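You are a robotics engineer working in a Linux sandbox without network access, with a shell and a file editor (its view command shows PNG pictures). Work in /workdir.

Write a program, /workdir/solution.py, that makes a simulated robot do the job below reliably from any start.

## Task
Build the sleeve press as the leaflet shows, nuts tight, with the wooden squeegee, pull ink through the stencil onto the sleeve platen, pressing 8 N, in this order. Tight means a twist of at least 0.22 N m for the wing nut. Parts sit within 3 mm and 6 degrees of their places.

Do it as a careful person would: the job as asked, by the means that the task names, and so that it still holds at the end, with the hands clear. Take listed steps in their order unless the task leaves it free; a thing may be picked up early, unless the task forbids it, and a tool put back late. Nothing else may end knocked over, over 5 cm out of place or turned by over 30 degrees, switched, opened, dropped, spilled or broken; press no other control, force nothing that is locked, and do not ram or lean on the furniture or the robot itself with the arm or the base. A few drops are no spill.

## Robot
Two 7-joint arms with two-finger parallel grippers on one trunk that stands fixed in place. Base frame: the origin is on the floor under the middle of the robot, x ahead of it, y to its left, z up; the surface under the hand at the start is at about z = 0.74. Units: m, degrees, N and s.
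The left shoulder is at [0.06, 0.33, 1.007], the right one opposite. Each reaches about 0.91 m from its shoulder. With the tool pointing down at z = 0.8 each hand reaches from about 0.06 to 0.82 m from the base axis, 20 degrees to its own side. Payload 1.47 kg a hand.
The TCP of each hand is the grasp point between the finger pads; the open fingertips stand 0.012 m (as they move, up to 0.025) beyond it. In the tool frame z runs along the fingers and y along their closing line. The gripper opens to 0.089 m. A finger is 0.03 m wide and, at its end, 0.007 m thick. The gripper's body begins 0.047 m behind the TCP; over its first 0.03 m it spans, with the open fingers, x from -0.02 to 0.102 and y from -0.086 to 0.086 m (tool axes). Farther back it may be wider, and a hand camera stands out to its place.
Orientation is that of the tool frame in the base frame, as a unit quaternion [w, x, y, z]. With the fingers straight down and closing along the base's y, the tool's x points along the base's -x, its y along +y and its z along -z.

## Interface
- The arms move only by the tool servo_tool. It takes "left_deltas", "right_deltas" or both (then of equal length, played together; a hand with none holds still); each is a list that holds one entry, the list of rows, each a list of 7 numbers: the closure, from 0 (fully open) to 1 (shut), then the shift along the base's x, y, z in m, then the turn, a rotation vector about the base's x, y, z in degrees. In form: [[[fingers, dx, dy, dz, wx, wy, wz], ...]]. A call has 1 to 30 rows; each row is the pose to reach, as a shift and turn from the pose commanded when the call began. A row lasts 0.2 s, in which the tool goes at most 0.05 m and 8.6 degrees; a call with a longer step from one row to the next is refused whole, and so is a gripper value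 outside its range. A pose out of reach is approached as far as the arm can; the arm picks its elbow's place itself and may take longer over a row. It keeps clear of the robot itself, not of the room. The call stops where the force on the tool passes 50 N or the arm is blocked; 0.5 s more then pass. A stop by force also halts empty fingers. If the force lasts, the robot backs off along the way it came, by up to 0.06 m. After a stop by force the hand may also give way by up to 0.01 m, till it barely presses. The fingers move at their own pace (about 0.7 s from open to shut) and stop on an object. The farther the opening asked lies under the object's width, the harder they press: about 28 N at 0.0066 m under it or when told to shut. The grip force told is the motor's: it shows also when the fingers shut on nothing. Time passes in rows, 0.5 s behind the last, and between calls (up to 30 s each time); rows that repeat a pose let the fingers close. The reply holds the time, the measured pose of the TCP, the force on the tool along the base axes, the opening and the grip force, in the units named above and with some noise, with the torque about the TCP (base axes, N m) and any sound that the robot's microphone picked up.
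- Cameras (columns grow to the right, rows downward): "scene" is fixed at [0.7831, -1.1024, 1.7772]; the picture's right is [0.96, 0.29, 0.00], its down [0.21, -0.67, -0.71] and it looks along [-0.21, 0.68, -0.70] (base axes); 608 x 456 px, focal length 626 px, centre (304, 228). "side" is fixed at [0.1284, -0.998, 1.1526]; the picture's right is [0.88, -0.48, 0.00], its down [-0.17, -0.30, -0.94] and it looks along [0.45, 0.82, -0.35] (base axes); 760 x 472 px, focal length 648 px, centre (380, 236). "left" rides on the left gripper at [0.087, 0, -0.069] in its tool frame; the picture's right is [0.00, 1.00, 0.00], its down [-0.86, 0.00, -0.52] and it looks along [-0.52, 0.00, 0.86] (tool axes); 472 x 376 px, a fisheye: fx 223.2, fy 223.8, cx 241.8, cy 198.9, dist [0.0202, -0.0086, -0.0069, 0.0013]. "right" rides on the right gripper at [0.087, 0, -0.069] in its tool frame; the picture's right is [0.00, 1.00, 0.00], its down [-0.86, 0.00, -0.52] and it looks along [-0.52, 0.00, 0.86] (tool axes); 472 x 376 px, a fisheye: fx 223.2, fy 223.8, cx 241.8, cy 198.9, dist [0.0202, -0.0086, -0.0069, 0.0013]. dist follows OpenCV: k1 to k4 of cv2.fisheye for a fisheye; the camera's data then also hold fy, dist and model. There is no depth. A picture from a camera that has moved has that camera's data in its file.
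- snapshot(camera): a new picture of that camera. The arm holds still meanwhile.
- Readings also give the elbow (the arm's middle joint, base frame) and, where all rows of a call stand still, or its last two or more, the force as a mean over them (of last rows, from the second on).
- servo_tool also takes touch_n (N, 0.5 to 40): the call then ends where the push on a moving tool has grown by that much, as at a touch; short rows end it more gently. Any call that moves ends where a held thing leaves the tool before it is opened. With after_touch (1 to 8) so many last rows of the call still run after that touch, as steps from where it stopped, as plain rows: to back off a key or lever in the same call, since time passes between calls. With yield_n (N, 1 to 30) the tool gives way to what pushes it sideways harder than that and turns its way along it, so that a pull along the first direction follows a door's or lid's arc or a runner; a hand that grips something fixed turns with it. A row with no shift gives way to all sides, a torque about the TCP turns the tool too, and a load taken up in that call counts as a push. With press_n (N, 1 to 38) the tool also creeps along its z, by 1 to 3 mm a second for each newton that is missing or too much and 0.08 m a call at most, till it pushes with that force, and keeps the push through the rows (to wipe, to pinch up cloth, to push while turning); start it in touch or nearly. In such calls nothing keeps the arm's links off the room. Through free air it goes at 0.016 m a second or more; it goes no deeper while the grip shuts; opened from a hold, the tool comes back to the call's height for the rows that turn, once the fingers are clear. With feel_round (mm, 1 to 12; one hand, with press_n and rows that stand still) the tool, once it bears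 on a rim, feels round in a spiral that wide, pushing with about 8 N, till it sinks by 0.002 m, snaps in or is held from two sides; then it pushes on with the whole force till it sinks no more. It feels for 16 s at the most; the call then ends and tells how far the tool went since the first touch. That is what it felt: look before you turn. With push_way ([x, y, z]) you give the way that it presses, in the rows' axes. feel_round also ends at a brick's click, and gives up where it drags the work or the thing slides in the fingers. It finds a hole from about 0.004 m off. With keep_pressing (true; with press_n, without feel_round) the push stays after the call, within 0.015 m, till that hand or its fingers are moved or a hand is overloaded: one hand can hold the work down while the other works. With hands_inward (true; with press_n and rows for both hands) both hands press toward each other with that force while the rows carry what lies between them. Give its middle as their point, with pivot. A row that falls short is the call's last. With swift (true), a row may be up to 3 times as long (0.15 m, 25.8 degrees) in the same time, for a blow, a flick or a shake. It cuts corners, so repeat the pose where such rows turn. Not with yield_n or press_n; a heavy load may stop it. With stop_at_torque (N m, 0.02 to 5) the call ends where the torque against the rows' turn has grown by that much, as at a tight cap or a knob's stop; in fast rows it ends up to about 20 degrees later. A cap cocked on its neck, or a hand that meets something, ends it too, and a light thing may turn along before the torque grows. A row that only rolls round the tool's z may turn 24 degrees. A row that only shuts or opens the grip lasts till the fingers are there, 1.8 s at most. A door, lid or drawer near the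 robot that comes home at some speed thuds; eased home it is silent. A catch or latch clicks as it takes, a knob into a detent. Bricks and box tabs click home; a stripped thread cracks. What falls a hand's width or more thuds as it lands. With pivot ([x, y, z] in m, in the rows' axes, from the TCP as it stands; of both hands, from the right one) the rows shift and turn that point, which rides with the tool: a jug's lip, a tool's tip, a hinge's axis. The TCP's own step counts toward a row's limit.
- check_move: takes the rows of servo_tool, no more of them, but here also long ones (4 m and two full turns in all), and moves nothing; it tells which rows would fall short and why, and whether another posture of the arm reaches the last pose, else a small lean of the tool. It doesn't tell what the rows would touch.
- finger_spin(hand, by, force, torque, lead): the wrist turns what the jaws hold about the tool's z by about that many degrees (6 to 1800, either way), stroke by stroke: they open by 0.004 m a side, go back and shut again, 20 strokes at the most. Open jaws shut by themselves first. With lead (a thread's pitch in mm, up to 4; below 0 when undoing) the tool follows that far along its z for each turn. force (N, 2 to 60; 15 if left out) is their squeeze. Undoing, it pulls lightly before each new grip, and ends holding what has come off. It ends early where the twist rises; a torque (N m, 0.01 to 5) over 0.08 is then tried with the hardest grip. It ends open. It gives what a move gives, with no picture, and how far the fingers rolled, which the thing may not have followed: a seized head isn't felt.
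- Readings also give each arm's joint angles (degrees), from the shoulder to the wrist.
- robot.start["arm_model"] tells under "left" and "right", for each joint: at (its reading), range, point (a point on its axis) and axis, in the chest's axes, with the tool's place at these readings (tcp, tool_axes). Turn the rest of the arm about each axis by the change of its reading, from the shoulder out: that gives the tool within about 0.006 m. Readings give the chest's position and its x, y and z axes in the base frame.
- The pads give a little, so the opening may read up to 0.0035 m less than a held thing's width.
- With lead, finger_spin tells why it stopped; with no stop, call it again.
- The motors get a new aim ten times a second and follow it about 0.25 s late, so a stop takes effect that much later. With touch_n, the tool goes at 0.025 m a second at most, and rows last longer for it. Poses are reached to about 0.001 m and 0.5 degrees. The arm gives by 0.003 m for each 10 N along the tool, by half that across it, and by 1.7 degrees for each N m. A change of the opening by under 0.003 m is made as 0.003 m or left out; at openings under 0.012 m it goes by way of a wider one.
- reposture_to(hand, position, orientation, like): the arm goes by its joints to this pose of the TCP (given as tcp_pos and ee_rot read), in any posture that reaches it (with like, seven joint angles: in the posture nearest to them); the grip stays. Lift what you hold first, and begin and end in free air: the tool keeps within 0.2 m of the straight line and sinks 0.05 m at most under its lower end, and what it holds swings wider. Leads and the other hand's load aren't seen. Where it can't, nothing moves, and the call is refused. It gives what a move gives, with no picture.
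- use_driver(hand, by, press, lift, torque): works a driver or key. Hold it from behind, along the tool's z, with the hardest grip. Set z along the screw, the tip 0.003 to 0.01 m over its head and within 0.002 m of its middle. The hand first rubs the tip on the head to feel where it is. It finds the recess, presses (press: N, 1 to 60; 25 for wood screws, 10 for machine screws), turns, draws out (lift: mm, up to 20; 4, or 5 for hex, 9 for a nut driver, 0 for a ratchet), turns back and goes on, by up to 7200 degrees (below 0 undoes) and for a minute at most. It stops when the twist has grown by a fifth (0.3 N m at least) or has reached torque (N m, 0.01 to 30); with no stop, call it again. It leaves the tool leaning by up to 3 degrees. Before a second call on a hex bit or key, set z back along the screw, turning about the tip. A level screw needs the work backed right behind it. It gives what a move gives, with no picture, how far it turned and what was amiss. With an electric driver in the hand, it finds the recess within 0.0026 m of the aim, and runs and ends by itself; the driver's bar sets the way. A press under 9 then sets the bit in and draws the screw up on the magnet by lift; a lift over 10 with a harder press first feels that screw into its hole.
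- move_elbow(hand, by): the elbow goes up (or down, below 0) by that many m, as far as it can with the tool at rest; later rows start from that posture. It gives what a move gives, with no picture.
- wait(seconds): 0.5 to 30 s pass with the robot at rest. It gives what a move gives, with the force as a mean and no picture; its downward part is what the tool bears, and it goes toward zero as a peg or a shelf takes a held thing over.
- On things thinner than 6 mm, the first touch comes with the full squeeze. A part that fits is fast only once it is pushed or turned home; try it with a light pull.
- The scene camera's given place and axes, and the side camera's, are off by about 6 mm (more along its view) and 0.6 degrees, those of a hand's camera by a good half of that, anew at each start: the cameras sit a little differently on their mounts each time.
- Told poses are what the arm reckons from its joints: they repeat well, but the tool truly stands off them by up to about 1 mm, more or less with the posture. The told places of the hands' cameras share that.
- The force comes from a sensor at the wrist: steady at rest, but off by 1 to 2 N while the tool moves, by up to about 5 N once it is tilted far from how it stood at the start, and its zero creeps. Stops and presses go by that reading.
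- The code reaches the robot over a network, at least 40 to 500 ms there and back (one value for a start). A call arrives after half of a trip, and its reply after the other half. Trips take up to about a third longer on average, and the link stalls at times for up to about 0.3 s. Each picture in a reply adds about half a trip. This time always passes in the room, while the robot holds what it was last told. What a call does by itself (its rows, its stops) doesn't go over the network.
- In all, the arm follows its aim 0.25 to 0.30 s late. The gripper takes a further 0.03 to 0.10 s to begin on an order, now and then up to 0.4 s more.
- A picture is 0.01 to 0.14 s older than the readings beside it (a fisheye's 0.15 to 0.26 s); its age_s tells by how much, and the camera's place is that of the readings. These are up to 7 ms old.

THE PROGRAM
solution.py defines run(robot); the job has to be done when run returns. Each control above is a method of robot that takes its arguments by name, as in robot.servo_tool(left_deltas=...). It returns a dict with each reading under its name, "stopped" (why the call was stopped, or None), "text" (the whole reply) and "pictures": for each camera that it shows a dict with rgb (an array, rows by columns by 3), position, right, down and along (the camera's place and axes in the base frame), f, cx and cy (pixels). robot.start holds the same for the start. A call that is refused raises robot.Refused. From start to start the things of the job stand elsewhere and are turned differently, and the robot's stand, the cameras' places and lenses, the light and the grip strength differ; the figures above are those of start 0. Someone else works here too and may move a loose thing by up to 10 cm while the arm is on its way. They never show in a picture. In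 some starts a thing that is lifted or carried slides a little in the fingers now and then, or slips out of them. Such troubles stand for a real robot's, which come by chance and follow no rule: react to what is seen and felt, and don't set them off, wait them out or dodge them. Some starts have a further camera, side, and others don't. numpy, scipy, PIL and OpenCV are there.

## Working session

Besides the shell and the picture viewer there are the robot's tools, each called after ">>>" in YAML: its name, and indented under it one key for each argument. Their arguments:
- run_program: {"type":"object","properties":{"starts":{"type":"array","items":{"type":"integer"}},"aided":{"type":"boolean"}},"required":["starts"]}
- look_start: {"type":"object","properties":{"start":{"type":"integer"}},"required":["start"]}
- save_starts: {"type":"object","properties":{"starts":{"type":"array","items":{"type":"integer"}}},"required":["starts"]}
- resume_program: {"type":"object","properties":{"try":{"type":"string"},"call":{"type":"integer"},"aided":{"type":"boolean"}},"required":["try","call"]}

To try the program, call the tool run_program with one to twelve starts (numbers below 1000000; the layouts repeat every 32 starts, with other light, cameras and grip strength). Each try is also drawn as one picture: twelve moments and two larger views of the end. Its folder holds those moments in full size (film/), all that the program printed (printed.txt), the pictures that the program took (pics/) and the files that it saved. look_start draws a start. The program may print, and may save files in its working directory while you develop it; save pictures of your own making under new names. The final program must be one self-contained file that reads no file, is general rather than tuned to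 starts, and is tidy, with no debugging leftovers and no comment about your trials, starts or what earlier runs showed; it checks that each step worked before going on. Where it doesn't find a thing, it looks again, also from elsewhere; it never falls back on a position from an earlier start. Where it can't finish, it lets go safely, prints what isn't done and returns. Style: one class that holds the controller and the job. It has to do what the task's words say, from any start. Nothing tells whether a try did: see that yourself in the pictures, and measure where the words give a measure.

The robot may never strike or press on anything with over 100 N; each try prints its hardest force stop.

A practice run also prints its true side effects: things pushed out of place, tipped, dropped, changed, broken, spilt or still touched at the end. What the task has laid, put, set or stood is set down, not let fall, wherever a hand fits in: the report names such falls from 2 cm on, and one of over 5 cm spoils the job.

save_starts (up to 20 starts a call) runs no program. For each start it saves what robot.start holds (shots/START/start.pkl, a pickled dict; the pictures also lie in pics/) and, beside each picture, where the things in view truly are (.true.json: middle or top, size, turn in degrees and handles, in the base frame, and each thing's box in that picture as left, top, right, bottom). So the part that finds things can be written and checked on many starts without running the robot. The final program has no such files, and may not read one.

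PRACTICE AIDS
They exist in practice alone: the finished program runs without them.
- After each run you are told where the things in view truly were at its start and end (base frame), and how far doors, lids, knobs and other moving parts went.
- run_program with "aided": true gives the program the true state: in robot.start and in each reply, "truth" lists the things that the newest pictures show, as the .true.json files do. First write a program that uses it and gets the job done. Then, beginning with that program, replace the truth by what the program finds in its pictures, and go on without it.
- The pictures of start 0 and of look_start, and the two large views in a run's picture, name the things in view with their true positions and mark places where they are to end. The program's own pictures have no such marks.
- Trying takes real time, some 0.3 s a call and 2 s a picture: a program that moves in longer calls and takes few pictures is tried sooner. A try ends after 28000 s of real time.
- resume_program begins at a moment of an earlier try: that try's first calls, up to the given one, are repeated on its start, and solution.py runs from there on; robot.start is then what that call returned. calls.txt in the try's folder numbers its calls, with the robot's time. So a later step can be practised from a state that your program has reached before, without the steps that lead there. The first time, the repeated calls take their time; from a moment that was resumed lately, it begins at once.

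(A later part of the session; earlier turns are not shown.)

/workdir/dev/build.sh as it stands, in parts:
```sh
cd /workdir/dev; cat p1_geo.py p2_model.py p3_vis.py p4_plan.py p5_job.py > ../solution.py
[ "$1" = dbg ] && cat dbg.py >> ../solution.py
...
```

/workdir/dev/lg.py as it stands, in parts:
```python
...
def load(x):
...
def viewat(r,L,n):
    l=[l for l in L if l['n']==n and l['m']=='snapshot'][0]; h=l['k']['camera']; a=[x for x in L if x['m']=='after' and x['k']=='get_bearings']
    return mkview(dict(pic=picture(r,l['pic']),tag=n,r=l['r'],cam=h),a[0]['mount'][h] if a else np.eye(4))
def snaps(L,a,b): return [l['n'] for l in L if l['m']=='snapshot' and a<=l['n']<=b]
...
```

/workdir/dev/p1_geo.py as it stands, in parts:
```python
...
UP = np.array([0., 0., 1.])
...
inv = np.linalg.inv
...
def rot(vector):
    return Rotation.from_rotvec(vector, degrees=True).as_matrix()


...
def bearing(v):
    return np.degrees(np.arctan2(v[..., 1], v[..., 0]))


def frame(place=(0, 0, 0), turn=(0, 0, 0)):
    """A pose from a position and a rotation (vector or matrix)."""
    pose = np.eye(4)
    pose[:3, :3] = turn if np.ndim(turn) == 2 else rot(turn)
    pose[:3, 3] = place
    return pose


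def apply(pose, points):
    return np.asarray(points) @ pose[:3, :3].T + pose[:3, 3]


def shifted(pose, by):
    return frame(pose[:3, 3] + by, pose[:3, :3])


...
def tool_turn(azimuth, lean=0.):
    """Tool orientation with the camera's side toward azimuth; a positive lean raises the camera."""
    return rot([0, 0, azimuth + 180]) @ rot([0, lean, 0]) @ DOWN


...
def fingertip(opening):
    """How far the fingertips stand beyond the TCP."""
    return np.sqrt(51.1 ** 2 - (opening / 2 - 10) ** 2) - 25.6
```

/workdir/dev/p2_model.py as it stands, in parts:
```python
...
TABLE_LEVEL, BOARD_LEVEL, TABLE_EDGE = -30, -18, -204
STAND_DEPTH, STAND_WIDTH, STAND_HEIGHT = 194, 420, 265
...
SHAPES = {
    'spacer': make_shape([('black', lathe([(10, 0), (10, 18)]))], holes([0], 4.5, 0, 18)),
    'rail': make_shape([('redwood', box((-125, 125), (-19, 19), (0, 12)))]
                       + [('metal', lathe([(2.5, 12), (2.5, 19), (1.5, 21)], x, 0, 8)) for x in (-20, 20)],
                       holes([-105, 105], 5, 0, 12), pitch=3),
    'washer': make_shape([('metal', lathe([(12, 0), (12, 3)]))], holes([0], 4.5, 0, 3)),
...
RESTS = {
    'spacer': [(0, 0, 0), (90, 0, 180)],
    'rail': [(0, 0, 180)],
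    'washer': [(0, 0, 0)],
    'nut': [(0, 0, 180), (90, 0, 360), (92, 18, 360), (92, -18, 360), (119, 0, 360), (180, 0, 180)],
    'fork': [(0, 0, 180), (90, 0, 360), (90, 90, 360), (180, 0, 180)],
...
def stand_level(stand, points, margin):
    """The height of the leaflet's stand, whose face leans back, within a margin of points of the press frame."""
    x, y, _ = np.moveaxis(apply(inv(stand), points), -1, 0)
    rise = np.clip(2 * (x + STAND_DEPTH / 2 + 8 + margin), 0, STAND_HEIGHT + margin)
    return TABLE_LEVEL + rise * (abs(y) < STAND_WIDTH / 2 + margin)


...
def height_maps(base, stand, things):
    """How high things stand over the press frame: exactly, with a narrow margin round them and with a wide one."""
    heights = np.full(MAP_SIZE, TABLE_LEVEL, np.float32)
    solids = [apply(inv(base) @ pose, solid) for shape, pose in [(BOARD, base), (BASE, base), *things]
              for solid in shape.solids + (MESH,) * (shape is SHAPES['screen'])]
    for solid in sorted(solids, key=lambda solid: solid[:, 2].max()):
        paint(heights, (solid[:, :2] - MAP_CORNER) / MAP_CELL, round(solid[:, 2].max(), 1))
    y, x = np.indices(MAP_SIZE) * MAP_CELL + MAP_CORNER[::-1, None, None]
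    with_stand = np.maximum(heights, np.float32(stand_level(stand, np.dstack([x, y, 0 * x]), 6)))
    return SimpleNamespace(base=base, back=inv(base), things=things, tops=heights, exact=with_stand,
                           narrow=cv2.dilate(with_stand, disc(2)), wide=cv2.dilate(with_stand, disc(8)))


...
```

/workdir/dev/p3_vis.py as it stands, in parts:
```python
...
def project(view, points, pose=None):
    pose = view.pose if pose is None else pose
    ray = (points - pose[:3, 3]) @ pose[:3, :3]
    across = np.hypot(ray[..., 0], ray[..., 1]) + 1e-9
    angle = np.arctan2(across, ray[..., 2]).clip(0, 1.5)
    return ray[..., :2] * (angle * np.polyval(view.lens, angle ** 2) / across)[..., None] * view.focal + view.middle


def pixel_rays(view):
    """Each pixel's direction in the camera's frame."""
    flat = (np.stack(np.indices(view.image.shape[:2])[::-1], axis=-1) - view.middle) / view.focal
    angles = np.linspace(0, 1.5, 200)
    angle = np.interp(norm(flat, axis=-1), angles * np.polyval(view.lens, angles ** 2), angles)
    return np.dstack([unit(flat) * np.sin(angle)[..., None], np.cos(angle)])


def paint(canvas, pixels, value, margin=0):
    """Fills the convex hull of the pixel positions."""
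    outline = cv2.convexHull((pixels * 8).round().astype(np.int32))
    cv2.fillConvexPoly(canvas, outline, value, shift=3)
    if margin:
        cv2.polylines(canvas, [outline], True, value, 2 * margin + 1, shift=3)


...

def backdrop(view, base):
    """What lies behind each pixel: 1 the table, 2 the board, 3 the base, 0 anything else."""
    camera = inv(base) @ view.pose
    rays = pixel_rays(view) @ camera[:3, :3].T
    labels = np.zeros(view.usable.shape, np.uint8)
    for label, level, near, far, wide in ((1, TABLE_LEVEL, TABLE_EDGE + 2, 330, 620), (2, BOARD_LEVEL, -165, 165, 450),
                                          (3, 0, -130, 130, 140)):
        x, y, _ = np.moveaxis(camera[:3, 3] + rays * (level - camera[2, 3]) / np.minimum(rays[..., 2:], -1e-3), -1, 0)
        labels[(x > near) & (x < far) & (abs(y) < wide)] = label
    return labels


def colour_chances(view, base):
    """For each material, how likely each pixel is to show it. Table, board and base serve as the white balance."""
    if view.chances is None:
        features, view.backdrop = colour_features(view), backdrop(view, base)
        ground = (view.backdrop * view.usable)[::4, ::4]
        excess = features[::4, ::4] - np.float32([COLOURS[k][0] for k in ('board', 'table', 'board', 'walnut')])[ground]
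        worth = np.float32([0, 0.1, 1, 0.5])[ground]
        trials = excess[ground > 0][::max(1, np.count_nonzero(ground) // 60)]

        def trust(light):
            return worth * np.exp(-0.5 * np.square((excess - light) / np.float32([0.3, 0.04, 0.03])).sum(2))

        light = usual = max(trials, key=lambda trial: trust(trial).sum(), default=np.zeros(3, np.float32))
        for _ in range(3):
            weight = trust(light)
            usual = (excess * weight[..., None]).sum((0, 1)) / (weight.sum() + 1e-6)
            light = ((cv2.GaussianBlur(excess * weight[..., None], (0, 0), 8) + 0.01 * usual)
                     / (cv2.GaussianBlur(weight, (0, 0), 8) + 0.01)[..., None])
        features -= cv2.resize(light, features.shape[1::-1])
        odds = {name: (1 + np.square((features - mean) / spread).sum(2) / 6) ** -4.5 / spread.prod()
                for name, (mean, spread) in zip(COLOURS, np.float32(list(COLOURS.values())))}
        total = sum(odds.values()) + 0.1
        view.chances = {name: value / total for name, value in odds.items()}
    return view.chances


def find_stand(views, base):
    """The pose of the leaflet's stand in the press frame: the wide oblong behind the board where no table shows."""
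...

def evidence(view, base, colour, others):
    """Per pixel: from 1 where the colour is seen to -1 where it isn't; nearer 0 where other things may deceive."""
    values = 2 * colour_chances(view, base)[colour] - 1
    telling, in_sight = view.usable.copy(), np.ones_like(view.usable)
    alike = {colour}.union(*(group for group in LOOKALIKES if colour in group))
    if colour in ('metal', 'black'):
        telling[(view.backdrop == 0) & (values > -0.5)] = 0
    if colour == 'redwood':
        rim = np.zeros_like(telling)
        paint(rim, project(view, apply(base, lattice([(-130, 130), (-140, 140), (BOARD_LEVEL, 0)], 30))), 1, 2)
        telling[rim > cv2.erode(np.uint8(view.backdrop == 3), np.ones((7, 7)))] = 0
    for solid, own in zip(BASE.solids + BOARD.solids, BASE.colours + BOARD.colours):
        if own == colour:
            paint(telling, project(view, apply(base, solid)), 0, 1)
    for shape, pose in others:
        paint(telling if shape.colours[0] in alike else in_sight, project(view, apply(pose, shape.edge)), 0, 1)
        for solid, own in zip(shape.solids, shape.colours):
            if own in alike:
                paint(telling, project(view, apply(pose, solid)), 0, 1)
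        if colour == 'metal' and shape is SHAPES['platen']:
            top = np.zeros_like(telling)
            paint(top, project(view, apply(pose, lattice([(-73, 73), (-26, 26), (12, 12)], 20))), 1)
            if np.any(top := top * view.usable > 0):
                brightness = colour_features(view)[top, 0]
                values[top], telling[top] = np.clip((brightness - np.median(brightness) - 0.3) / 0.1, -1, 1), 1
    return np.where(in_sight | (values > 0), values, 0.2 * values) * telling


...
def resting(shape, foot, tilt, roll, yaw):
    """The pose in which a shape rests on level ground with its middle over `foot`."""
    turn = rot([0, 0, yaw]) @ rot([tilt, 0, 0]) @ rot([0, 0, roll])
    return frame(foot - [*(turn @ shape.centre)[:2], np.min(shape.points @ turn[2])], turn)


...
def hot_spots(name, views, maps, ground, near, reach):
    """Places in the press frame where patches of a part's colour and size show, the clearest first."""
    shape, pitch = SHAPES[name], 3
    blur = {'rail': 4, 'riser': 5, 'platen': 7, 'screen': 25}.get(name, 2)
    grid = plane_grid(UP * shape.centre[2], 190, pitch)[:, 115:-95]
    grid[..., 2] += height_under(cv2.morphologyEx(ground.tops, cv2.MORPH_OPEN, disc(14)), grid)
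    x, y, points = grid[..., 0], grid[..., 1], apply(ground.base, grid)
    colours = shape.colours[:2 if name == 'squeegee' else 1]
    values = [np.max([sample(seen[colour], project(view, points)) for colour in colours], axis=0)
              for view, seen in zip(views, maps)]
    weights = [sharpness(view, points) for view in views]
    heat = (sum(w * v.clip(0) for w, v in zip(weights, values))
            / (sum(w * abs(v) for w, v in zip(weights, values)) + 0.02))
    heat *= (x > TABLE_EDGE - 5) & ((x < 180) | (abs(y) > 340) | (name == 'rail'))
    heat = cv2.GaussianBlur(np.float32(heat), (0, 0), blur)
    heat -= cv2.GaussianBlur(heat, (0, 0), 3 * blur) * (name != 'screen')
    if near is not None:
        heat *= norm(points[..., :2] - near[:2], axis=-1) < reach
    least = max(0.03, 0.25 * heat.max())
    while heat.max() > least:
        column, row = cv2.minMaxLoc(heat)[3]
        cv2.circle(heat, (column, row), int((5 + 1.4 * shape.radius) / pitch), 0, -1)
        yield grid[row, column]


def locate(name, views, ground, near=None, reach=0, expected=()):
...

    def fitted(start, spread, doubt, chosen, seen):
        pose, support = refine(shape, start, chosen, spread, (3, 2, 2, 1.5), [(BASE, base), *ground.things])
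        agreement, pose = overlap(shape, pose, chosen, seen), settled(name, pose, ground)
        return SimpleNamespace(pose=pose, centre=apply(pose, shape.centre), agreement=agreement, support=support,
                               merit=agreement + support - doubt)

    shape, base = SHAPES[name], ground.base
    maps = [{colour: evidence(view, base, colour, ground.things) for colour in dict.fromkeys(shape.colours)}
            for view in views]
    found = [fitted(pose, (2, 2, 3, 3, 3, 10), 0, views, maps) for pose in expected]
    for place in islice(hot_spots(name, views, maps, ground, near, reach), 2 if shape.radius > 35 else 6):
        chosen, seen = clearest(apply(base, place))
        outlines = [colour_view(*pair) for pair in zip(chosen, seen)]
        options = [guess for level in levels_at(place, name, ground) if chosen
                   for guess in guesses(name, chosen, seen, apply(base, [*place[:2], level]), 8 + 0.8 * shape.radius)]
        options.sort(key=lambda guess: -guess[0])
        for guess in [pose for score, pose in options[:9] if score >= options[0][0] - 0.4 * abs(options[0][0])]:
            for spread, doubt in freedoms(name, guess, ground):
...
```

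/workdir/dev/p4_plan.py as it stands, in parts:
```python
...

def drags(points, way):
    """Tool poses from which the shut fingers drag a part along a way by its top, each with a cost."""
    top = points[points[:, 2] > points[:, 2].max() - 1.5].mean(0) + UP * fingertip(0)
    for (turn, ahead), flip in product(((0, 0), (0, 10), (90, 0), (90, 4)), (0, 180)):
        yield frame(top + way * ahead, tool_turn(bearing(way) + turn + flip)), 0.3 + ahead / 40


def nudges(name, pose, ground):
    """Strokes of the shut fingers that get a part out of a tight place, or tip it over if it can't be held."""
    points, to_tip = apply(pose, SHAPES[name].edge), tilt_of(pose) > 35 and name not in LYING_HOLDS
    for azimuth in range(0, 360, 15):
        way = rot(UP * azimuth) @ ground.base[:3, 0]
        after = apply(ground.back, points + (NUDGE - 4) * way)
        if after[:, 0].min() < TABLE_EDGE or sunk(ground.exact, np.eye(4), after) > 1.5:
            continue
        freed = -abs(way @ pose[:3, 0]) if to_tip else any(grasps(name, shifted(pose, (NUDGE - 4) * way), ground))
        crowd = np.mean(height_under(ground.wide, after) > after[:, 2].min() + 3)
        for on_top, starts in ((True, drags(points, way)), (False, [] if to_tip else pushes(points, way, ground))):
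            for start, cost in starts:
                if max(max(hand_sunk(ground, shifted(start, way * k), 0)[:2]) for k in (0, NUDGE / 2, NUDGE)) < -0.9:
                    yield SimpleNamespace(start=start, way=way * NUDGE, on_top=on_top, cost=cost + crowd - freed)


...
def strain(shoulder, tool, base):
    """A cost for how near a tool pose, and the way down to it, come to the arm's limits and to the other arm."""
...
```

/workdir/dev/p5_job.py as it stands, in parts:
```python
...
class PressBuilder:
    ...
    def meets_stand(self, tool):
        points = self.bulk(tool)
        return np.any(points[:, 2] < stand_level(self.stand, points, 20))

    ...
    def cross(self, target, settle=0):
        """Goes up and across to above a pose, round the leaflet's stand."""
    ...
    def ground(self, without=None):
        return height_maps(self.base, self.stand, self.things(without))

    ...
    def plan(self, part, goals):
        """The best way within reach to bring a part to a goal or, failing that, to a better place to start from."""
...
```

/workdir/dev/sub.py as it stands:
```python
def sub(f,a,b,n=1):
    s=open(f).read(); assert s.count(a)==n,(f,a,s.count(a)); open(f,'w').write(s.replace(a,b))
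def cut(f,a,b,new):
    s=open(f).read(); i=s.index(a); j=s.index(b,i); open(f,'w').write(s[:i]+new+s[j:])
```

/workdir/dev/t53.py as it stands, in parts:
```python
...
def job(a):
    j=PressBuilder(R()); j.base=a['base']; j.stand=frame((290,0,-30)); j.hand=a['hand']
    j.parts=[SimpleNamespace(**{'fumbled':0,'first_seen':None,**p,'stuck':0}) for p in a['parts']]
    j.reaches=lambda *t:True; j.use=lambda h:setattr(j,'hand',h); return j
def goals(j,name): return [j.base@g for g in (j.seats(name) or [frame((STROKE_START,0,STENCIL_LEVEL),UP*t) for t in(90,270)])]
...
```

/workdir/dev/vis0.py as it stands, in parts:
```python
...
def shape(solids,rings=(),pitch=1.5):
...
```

View /workdir/view/a.png

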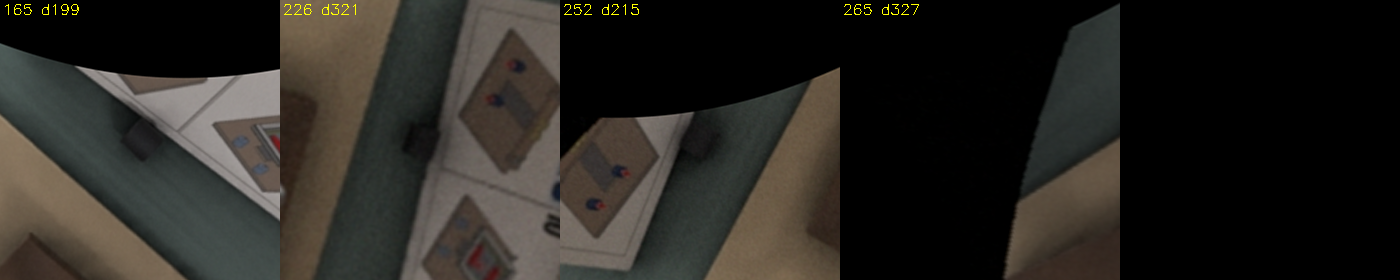

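```bash
cd /workdir/dev; cat > t70.py <<'E'
# estimated stand foot over an ortho picture of the table
from lg import *
import sys
rows=[]; S={}
for d in sorted(glob.glob('/workdir/runs/040_*')):
    r,L=load(d.split('/')[-1]); a=[l for l in L if l['m']=='after' and l['k']=='get_bearings'][0]; B=a['base']
    V=[viewat(r,L,n) for n in snaps(L,0,a['n'])][2:]; st=find_stand(V,B); S[d.split('/')[-1]]=st
    foot=apply(st,[[-97,y,0] for y in (-210,0,210)]); print(d[-3:],foot[:,:2].round().astype(int).tolist())
    x,y=np.meshgrid(np.arange(150,270,.7),np.arange(-300,300,.7),indexing='ij'); P=apply(B,np.dstack([x,y,0*x+TABLE_LEVEL]))
    ims=[cv2.remap(v.image,project(v,P).astype('float32'),None,cv2.INTER_LINEAR)[...,::-1] for v in (V[2],V[9])]
    im=np.where((y<0)[...,None],*ims).clip(0,255).astype('uint8').copy()
    for t in np.linspace(0,1,40):
        p=foot[0]+(foot[2]-foot[0])*t; cv2.circle(im,(int((p[1]+300)/.7),int((p[0]-150)/.7)),1,(0,0,255),-1)
    rows.append(im)
pickle.dump(S,open('/tmp/stands.pkl','wb'))
cv2.imwrite('/workdir/view/a.png',np.hstack([np.vstack(rows[:6]),np.vstack(rows[6:])]))
E
python3 t70.py
```

```text
578 [[191, -299], [205, -89], [220, 120]]
579 [[240, -196], [225, 13], [211, 223]]
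581 [[244, -196], [229, 13], [215, 223]]
585 [[233, -294], [233, -84], [233, 126]]
587 [[279, -178], [235, 28], [191, 233]]
588 [[267, -288], [230, -81], [194, 126]]
593 [[259, -281], [230, -73], [201, 134]]
594 [[248, -228], [233, -19], [219, 191]]
595 [[220, -199], [242, 10], [263, 219]]
597 [[197, -214], [226, -7], [255, 201]]
603 [[259, -195], [238, 14], [216, 223]]
605 [[206, -214], [213, -5], [220, 205]]
```

View /workdir/view/a.png

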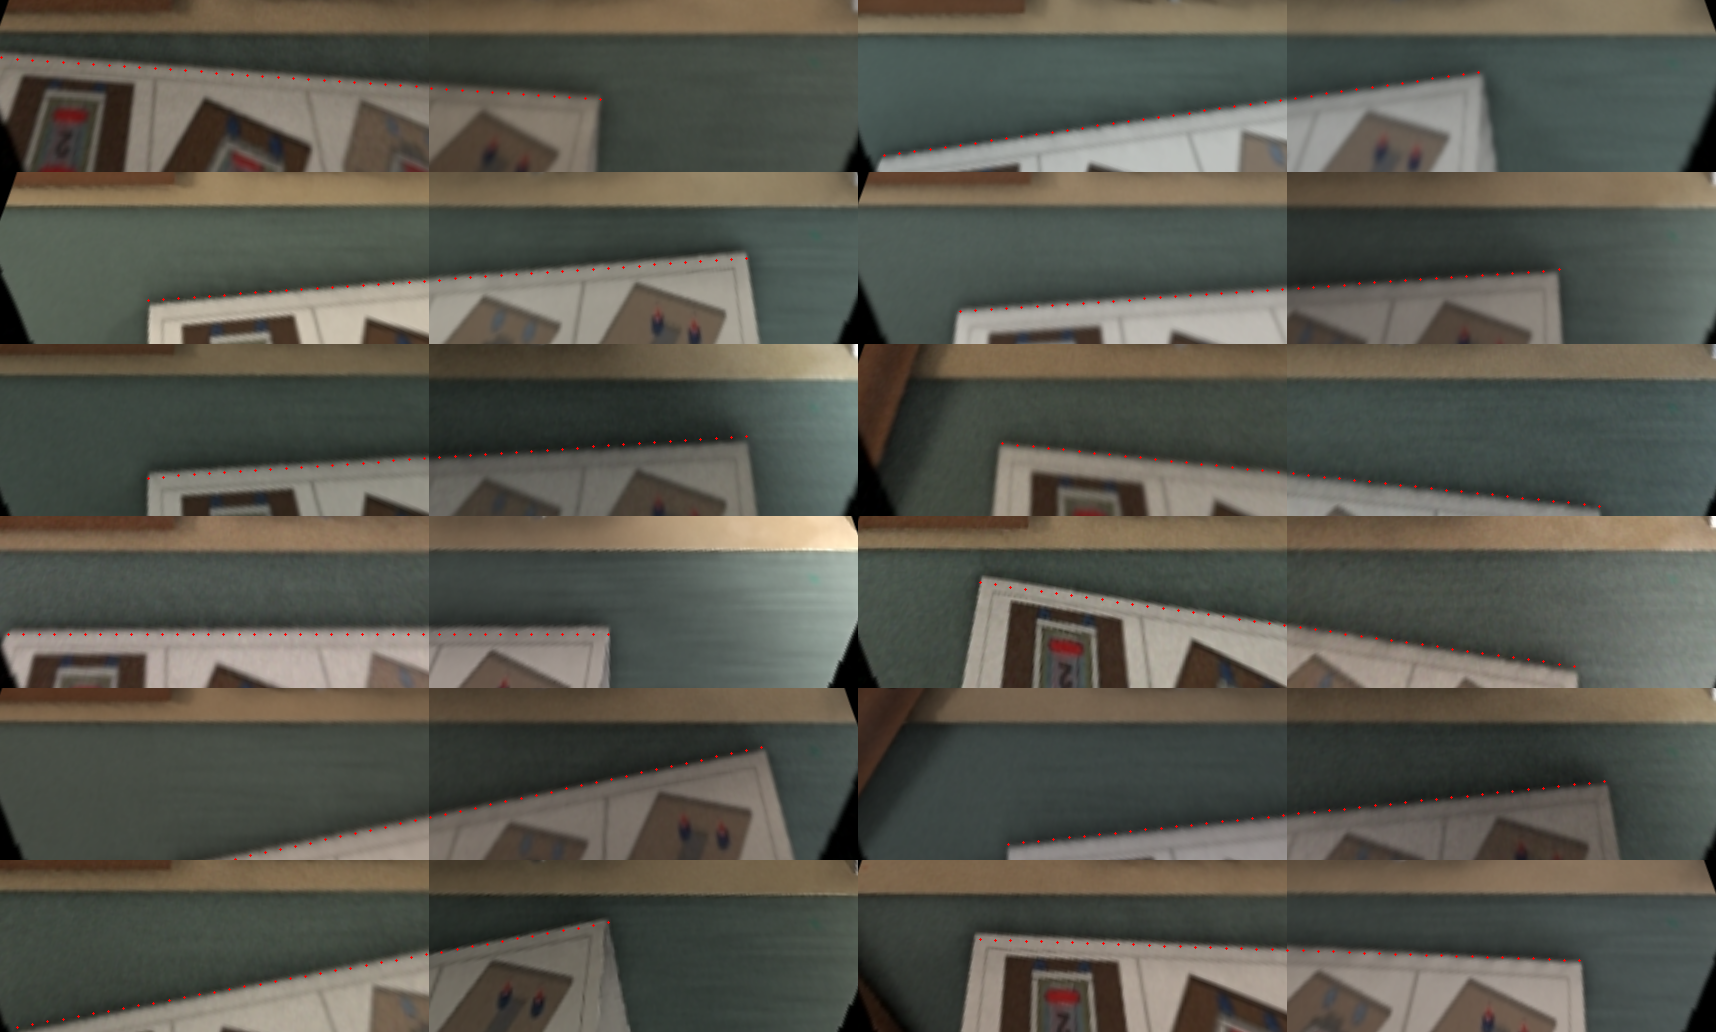

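```bash
cd /workdir/dev; cat > t71.py <<'E'
# parts in the strip before the stand: plan / nudge / nothing
from t53 import *
S=pickle.load(open('/tmp/stands.pkl','rb')); name=sys.argv[1]; rng=np.random.default_rng(0); res={}
for run,st in S.items():
    r,L=load(run); a=[l for l in L if l['m']=='after' and l['k']=='get_bearings'][0]; j=job(a); j.stand=st
    p=[p for p in j.parts if p.name==name][0]; g=j.ground(p); sh=SHAPES[name]; k=0
    while k<int(sys.argv[2]):
        tilt,roll,_=RESTS[name][rng.integers(len(RESTS[name]))]; y=rng.uniform(-200,200)
        P=resting(sh,np.array([rng.uniform(170,260),y,TABLE_LEVEL]),tilt,roll,rng.uniform(0,360))
        E=apply(inv(st)@P,sh.edge); gap=np.min(-97+E[:,2]/2-E[:,0])
        if k%2: P=shifted(P,[gap,0,0]); gap=0
        if gap<0 or apply(P,sh.edge)[:,0].min()<165: continue
        k+=1; p.pose=j.base@P; p.stuck=0
        try: j.plan(p,goals(j,name)); o='plan'
        except RuntimeError:
            N=[s for s in nudges(name,p.pose,g)]; ok=[s for s in N if min(strain(h,s.start,j.base) for h in j.shoulder.values())<np.inf]
            o='nudge' if ok else 'far' if N else 'none'
        res.setdefault(('touch' if k%2==0 else 'free',o),[]).append(int(j.base[0,3]))
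print(name,{k:(len(v),sorted(set(v))) if k[1] in('far','none') else len(v) for k,v in sorted(res.items())})
E
(python3 t71.py spacer 4 & python3 t71.py nut 4; wait) 2>&1 | tail -5
python3 - <<'E'
from sub import *
sub('p2_model.py',"x + STAND_DEPTH / 2 + 8 + margin)","x + STAND_DEPTH / 2 + margin)")
sub('p2_model.py',"np.dstack([x, y, 0 * x]), 6)))","np.dstack([x, y, 0 * x]), 4)))")
sub('p5_job.py',"stand_level(self.stand, points, 20))","stand_level(self.stand, points, 26))")
E
(python3 t71.py spacer 4 & python3 t71.py nut 4; wait) 2>&1 | tail -5; grep -n "stand_level\|\.exact" p*.py
```

```text
nut {('free', 'far'): (4, [521, 570, 571, 620]), ('free', 'none'): (4, [419, 471, 570]), ('free', 'nudge'): 8, ('free', 'plan'): 8, ('touch', 'far'): (2, [571, 620]), ('touch', 'none'): (20, [419, 420, 421, 471, 521, 570, 571, 620, 621]), ('touch', 'nudge'): 2}
spacer {('free', 'far'): (2, [620]), ('free', 'none'): (5, [420, 471, 521, 570]), ('free', 'nudge'): 2, ('free', 'plan'): 15, ('touch', 'none'): (24, [419, 420, 421, 471, 521, 570, 571, 620, 621])}
nut {('free', 'far'): (4, [570, 571, 620]), ('free', 'nudge'): 6, ('free', 'plan'): 14, ('touch', 'far'): (7, [521, 570, 571, 620]), ('touch', 'none'): (3, [421, 521, 621]), ('touch', 'nudge'): 6, ('touch', 'plan'): 8}
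spacer {('free', 'far'): (1, [620]), ('free', 'nudge'): 2, ('free', 'plan'): 21, ('touch', 'far'): (9, [521, 570, 571, 620, 621]), ('touch', 'none'): (2, [419, 421]), ('touch', 'nudge'): 7, ('touch', 'plan'): 6}
p2_model.py:171:def stand_level(stand, points, margin):
p2_model.py:190:    with_stand = np.maximum(heights, np.float32(stand_level(stand, np.dstack([x, y, 0 * x]), 4)))
p4_plan.py:147:        if after[:, 0].min() < TABLE_EDGE or sunk(ground.exact, np.eye(4), after) > 1.5:
p4_plan.py:253:    level = cv2.dilate(ground.exact, around) - cv2.erode(ground.exact, around) < 0.5
p4_plan.py:257:                                    & (abs(height_under(ground.exact, spots) - spots[:, 2]) < 0.5)])
p5_job.py:122:        return np.any(points[:, 2] < stand_level(self.stand, points, 26))
```

```bash
cd /workdir/dev; python3 - <<'E'
from sub import *
f='p4_plan.py'
cut(f,"def drags(points, way):","def nudges(",'''def drags(points, way):
    """Tool poses from which the shut fingers drag a part along a way by its top, each with a cost."""
    top = points[points[:, 2] > points[:, 2].max() - 1.5].mean(0)
    for (turn, ahead, lean), flip in product(((0, 0, 0), (0, 10, 0), (90, 0, 0), (90, 4, 0), (90, -4, 25)), (0, 180)):
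        axes = rot(np.cross(UP, way) * lean) @ tool_turn(bearing(way) + turn + flip)
        tip = top + way * ahead + UP * 7 * np.sin(np.radians(lean))
        yield frame(tip - axes[:, 2] * fingertip(0), axes), 0.3 + ahead / 40 + lean / 100


''')
f='p2_model.py'
sub(f,"""    return SimpleNamespace(base=base, back=inv(base), things=things, tops=heights, exact=with_stand,
""","""    return SimpleNamespace(base=base, back=inv(base), stand=stand, things=things, tops=heights, exact=with_stand,
""")
f='p3_vis.py'
cut(f,"def backdrop(view, base):","def colour_chances(",'''def footing(view, pose, level):
    """The x and y at which each pixel's ray meets a level of a frame."""
    camera = inv(pose) @ view.pose
    rays = pixel_rays(view) @ camera[:3, :3].T
    return [camera[k, 3] + rays[..., k] * (level - camera[2, 3]) / np.minimum(rays[..., 2], -1e-3) for k in (0, 1)]


def backdrop(view, base):
    """What lies behind each pixel: 1 the table, 2 the board, 3 the base, 0 anything else."""
    labels = np.zeros(view.usable.shape, np.uint8)
    for label, level, near, far, wide in ((1, TABLE_LEVEL, TABLE_EDGE + 2, 330, 620), (2, BOARD_LEVEL, -165, 165, 450),
                                          (3, 0, -130, 130, 140)):
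        x, y = footing(view, base, level)
        labels[(x > near) & (x < far) & (abs(y) < wide)] = label
    return labels


''')
sub(f,"def evidence(view, base, colour, others):","def evidence(view, ground, colour):")
sub(f,'''    values = 2 * colour_chances(view, base)[colour] - 1
    telling, in_sight = view.usable.copy(), np.ones_like(view.usable)
''','''    base, telling, in_sight = ground.base, view.usable.copy(), np.ones_like(view.usable)
    values = 2 * colour_chances(view, base)[colour] - 1
''')
sub(f,'''    if colour == 'redwood':
        rim =''','''    if colour == 'metal':
        x, y = footing(view, base @ ground.stand, 0)
        telling[(x > -STAND_DEPTH / 2 - 4) & (abs(y) < STAND_WIDTH / 2 + 60) & (values > -0.5)] = 0
    if colour == 'redwood':
        rim =''')
sub(f,"    for shape, pose in others:\n        paint(telling if","    for shape, pose in ground.things:\n        paint(telling if")
sub(f,'''    maps = [{colour: evidence(view, base, colour, ground.things) for colour in dict.fromkeys(shape.colours)}
            for view in views]
''','''    maps = [{colour: evidence(view, ground, colour) for colour in dict.fromkeys(shape.colours)} for view in views]
''')
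sub(f,'''    heat *= (x > TABLE_EDGE - 5) & ((x < 180) | (abs(y) > 340) | (name == 'rail'))
''','''    before_stand = apply(inv(ground.stand), grid)[..., 0] < -STAND_DEPTH / 2 - 2
    heat *= (x > TABLE_EDGE - 5) & (before_stand | (abs(y) > 340) | (name == 'rail'))
''')
E
grep -n "evidence(" p*.py; (python3 t71.py spacer 4 & python3 t71.py nut 4; wait) 2>&1 | tail -5; cat t51.py | head -40
```

```text
p3_vis.py:236:def evidence(view, ground, colour):
p3_vis.py:411:    maps = [{colour: evidence(view, ground, colour) for colour in dict.fromkeys(shape.colours)} for view in views]
nut {('free', 'far'): (1, [570]), ('free', 'nudge'): 9, ('free', 'plan'): 14, ('touch', 'far'): (5, [521, 570, 571, 620]), ('touch', 'none'): (3, [421, 521, 621]), ('touch', 'nudge'): 8, ('touch', 'plan'): 8}
spacer {('free', 'far'): (1, [620]), ('free', 'nudge'): 2, ('free', 'plan'): 21, ('touch', 'far'): (9, [521, 570, 571, 620, 621]), ('touch', 'none'): (2, [419, 421]), ('touch', 'nudge'): 7, ('touch', 'plan'): 6}
# close-look regression on logged inspections: t51.py runs out [half]
import lg, glob, sys, re, time, inspect as I
from lg import *
NEW='ground' in I.signature(locate).parameters; out={}
D=sorted(sum((glob.glob(f'/workdir/runs/{x}_*') for x in sys.argv[1].split(',')),[]))
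for d in D[int(sys.argv[3])::2]:
    r,L=load(d.split('/')[-1]); tr=''.join(x for x in open(d+'/trace.txt') if ' refine ' not in x and ' park' not in x)
    for m in re.finditer(r'#(\d+) +inspect (\w+)<(\S+) (\S+) (\S+)\|[^\n]*\n[^\n]*#(\d+) +locate',tr):
        n0,name,n1=int(m[1]),m[2],int(m[6]); a=after(L,n0); B=a['base']; V=[viewat(r,L,n) for n in snaps(L,n0+1,n1)]
        if len(V)!=3: continue
        c=apply(B,[float(m[k]) for k in(3,4,5)]); P=[p for p in a['parts'] if p['pose'] is not None]
        me=min((p for p in P if p['name']==name),key=lambda p:norm(p['pose'][:3,3]-c),default=None)
        others=[(SHAPES[p['name']],p['pose']) for p in P if p is not me]; t0=time.process_time()
        F=locate(name,V,height_maps(B,frame((290,0,-30)),others),c,130) if NEW else locate(name,V,B,others,c,130)
        F=sorted(F,key=lambda f:norm(f.centre-c)/500-f.merit); T=[t for v in V for t in v.truth if t['name'].endswith(name)]
        if not F or not T: out[d[-3:],n1,name]=None; continue
        f=F[0]; t=min(T,key=lambda t:norm(f.centre-np.array(t['centre'])*1e3))
        out[d[-3:],n1,name]=(round(f.agreement,2),round(f.support,2),round(norm(f.centre-np.array(t['centre'])*1e3),1),round(tilt_of(f.pose)),t.get('tilt'),round(time.process_time()-t0,1))
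pickle.dump(out,open(f'/tmp/{sys.argv[2]}{sys.argv[3]}.pkl','wb'))
```

```bash
cd /workdir; cmp solution.py dev/final_037.txt && echo same; wc -l dev/p*.py; ls runs | tail -30
```

```text
same
  112 dev/p1_geo.py
  197 dev/p2_model.py
  439 dev/p3_vis.py
  322 dev/p4_plan.py
  822 dev/p5_job.py
 1892 total
037_start495
037_start496
037_start498
037_start511
037_start512
038_start489
039_start513
039_start520
039_start521
039_start523
039_start524
039_start535
039_start538
039_start541
039_start542
039_start543
039_start545
039_start553
040_start578
040_start579
040_start581
040_start585
040_start587
040_start588
040_start593
040_start594
040_start595
040_start597
040_start603
040_start605
```

```bash
cd /workdir/dev; for i in 1 2 3 4 5; do f=$(ls p${i}_*.py); b=$(ls bak_p${i}*_037.txt); echo "== $f $b"; diff $b $f; done
```

```text
== p1_geo.py bak_p1_geo_037.txt
== p2_model.py bak_p2_model_037.txt
174c174
<     rise = np.clip(2 * (x + STAND_DEPTH / 2 + 8 + margin), 0, STAND_HEIGHT + margin)
---
>     rise = np.clip(2 * (x + STAND_DEPTH / 2 + margin), 0, STAND_HEIGHT + margin)
190,191c190,191
<     with_stand = np.maximum(heights, np.float32(stand_level(stand, np.dstack([x, y, 0 * x]), 6)))
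<     return SimpleNamespace(base=base, back=inv(base), things=things, tops=heights, exact=with_stand,
---
>     with_stand = np.maximum(heights, np.float32(stand_level(stand, np.dstack([x, y, 0 * x]), 4)))
>     return SimpleNamespace(base=base, back=inv(base), stand=stand, things=things, tops=heights, exact=with_stand,
== p3_vis.py bak_p3_vis_037.txt
172a173,179
> def footing(view, pose, level):
>     """The x and y at which each pixel's ray meets a level of a frame."""
>     camera = inv(pose) @ view.pose
>     rays = pixel_rays(view) @ camera[:3, :3].T
>     return [camera[k, 3] + rays[..., k] * (level - camera[2, 3]) / np.minimum(rays[..., 2], -1e-3) for k in (0, 1)]
> 
> 
175,176d181
<     camera = inv(base) @ view.pose
<     rays = pixel_rays(view) @ camera[:3, :3].T
180c185
<         x, y, _ = np.moveaxis(camera[:3, 3] + rays * (level - camera[2, 3]) / np.minimum(rays[..., 2:], -1e-3), -1, 0)
---
>         x, y = footing(view, base, level)
231c236
< def evidence(view, base, colour, others):
---
> def evidence(view, ground, colour):
232a238
>     base, telling, in_sight = ground.base, view.usable.copy(), np.ones_like(view.usable)
234d239
<     telling, in_sight = view.usable.copy(), np.ones_like(view.usable)
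237a243,245
>     if colour == 'metal':
>         x, y = footing(view, base @ ground.stand, 0)
>         telling[(x > -STAND_DEPTH / 2 - 4) & (abs(y) < STAND_WIDTH / 2 + 60) & (values > -0.5)] = 0
245c253
<     for shape, pose in others:
---
>     for shape, pose in ground.things:
373c381,382
<     heat *= (x > TABLE_EDGE - 5) & ((x < 180) | (abs(y) > 340) | (name == 'rail'))
---
>     before_stand = apply(inv(ground.stand), grid)[..., 0] < -STAND_DEPTH / 2 - 2
>     heat *= (x > TABLE_EDGE - 5) & (before_stand | (abs(y) > 340) | (name == 'rail'))
402,403c411
<     maps = [{colour: evidence(view, base, colour, ground.things) for colour in dict.fromkeys(shape.colours)}
<             for view in views]
---
>     maps = [{colour: evidence(view, ground, colour) for colour in dict.fromkeys(shape.colours)} for view in views]
== p4_plan.py bak_p4_plan_037.txt
14c14
<     'nut': [([0], 3, (0, 0, 16), 4.5)],
---
>     'nut': [([0], 3, (0, 0, 16), 4.5), ([90], 38, (0, 0, 15), 6)],
71a72
>                 by_wing_tips = name == 'nut' and turn > 0
73c74
<                                       contacts=[apply(pose, middle)], cost=(middle[0] / 27) ** 2)
---
>                                       contacts=[apply(pose, middle)], cost=(middle[0] / 27) ** 2 + 12 * by_wing_tips)
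135,137c136,140
<     top = points[points[:, 2] > points[:, 2].max() - 1.5].mean(0) + UP * fingertip(0)
<     for (turn, ahead), flip in product(((0, 0), (0, 10), (90, 0), (90, 4)), (0, 180)):
<         yield frame(top + way * ahead, tool_turn(bearing(way) + turn + flip)), 0.3 + ahead / 40
---
>     top = points[points[:, 2] > points[:, 2].max() - 1.5].mean(0)
>     for (turn, ahead, lean), flip in product(((0, 0, 0), (0, 10, 0), (90, 0, 0), (90, 4, 0), (90, -4, 25)), (0, 180)):
>         axes = rot(np.cross(UP, way) * lean) @ tool_turn(bearing(way) + turn + flip)
>         tip = top + way * ahead + UP * 7 * np.sin(np.radians(lean))
>         yield frame(tip - axes[:, 2] * fingertip(0), axes), 0.3 + ahead / 40 + lean / 100
256a260,272
> 
> 
> def inland(base, place):
>     """Whether a part that topples at a place stays on the table."""
>     return apply(inv(base), place)[0] > TABLE_EDGE + 135
> 
> 
> def off_edge(name, pose, ground):
>     """A small shift that takes a part in from the board's edge, if there is room for it."""
>     place = (ground.back @ pose)[:3, 3]
>     shift = ground.base[:3, :2] @ (np.clip(place[:2], (-130, -420), (130, 420)) - place[:2])
>     shift = unit(shift) * min(norm(shift), 25)
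>     return shift * (sunk(ground.wide, ground.back @ shifted(pose, shift), SHAPES[name].edge) < 4)
== p5_job.py bak_p5_job_037.txt
122c122
<         return np.any(points[:, 2] < stand_level(self.stand, points, 20))
---
>         return np.any(points[:, 2] < stand_level(self.stand, points, 26))
465a466,471
>     def allow_for(self, slide):
>         """Notes that the load has slid down in the fingers."""
>         grasp, origin = self.load.grasp, shifted(self.load.origin, UP * slide)
>         grasp.in_part = grasp.in_part @ inv(self.load.origin) @ origin
>         self.take_up(self.load.part, grasp, origin)
> 
541,543c547,558
<         if self.load and self.load.part.stage == LOOSE and self.holds(self.load.grasp.width):
<             self.travel(self.load.origin)
<             self.descend(shifted(self.load.origin, UP * -3), 9)
---
>         """Lowers the load to where it came from; away from the table's edge if it has slid so far that it may fall."""
>         if not self.load or self.load.part.stage > LOOSE or not self.holds(self.load.grasp.width):
>             return
>         part, start = self.load.part, (self.load.origin @ inv(self.load.grasp.in_part))[:3, 3]
>         self.travel(self.load.origin)
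>         slide = self.descend(shifted(self.load.origin, UP * -3), 9) - 3
>         spots = [spot for spot in free_spots(part.name, self.ground(part)) if inland(self.base, spot)]
>         if slide > 6 and spots and not inland(self.base, start):
>             self.allow_for(slide)
>             place = shifted(self.load.origin, min(spots - start, key=norm))
>             self.travel(place)
>             self.descend(shifted(place, UP * -(slide + 3)), slide + 9)
767,768c782,783
<         slid, grasp = (self.tool() - place)[2, 3], self.load.grasp
<         if not -6 < slid < 22:
---
>         slide = (self.tool() - place)[2, 3]
>         if not -6 < slide < 22:
770,771c785
<         grasp.in_part = shifted(grasp.in_part, UP * slid)
<         self.take_up(self.load.part, grasp, shifted(self.load.origin, UP * slid))
---
>         self.allow_for(slide)
780,784c794,803
<         """Stands the squeegee back where it stood before it was taken."""
<         if self.load:
<             self.insert(self.load.origin, RACK_DEPTH, 4)
<             self.release()
<             self.rise()
---
>         """Stands the squeegee back where it stood before it was taken, but not on the very edge of the board."""
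>         if load := self.load:
>             pose = load.origin @ inv(load.grasp.in_part)
>             load.origin = shifted(load.origin, off_edge('squeegee', pose, self.ground(load.part)))
>             if inland(self.base, pose[:3, 3]):
>                 self.insert(load.origin, RACK_DEPTH, 4)
>                 self.release()
>                 self.rise()
>             else:
>                 self.set_down(load.origin)
786c805,806
<         offset = inv(part.home) @ part.pose
---
>         home = shifted(part.home, off_edge('squeegee', part.home, self.ground(part)))
>         offset = inv(home) @ part.pose
788c808
<             goals = [inv(self.base) @ part.home @ frame(turn=UP * turn) for turn in (0, 180)]
---
>             goals = [inv(self.base) @ home @ frame(turn=UP * turn) for turn in (0, 180)]
```

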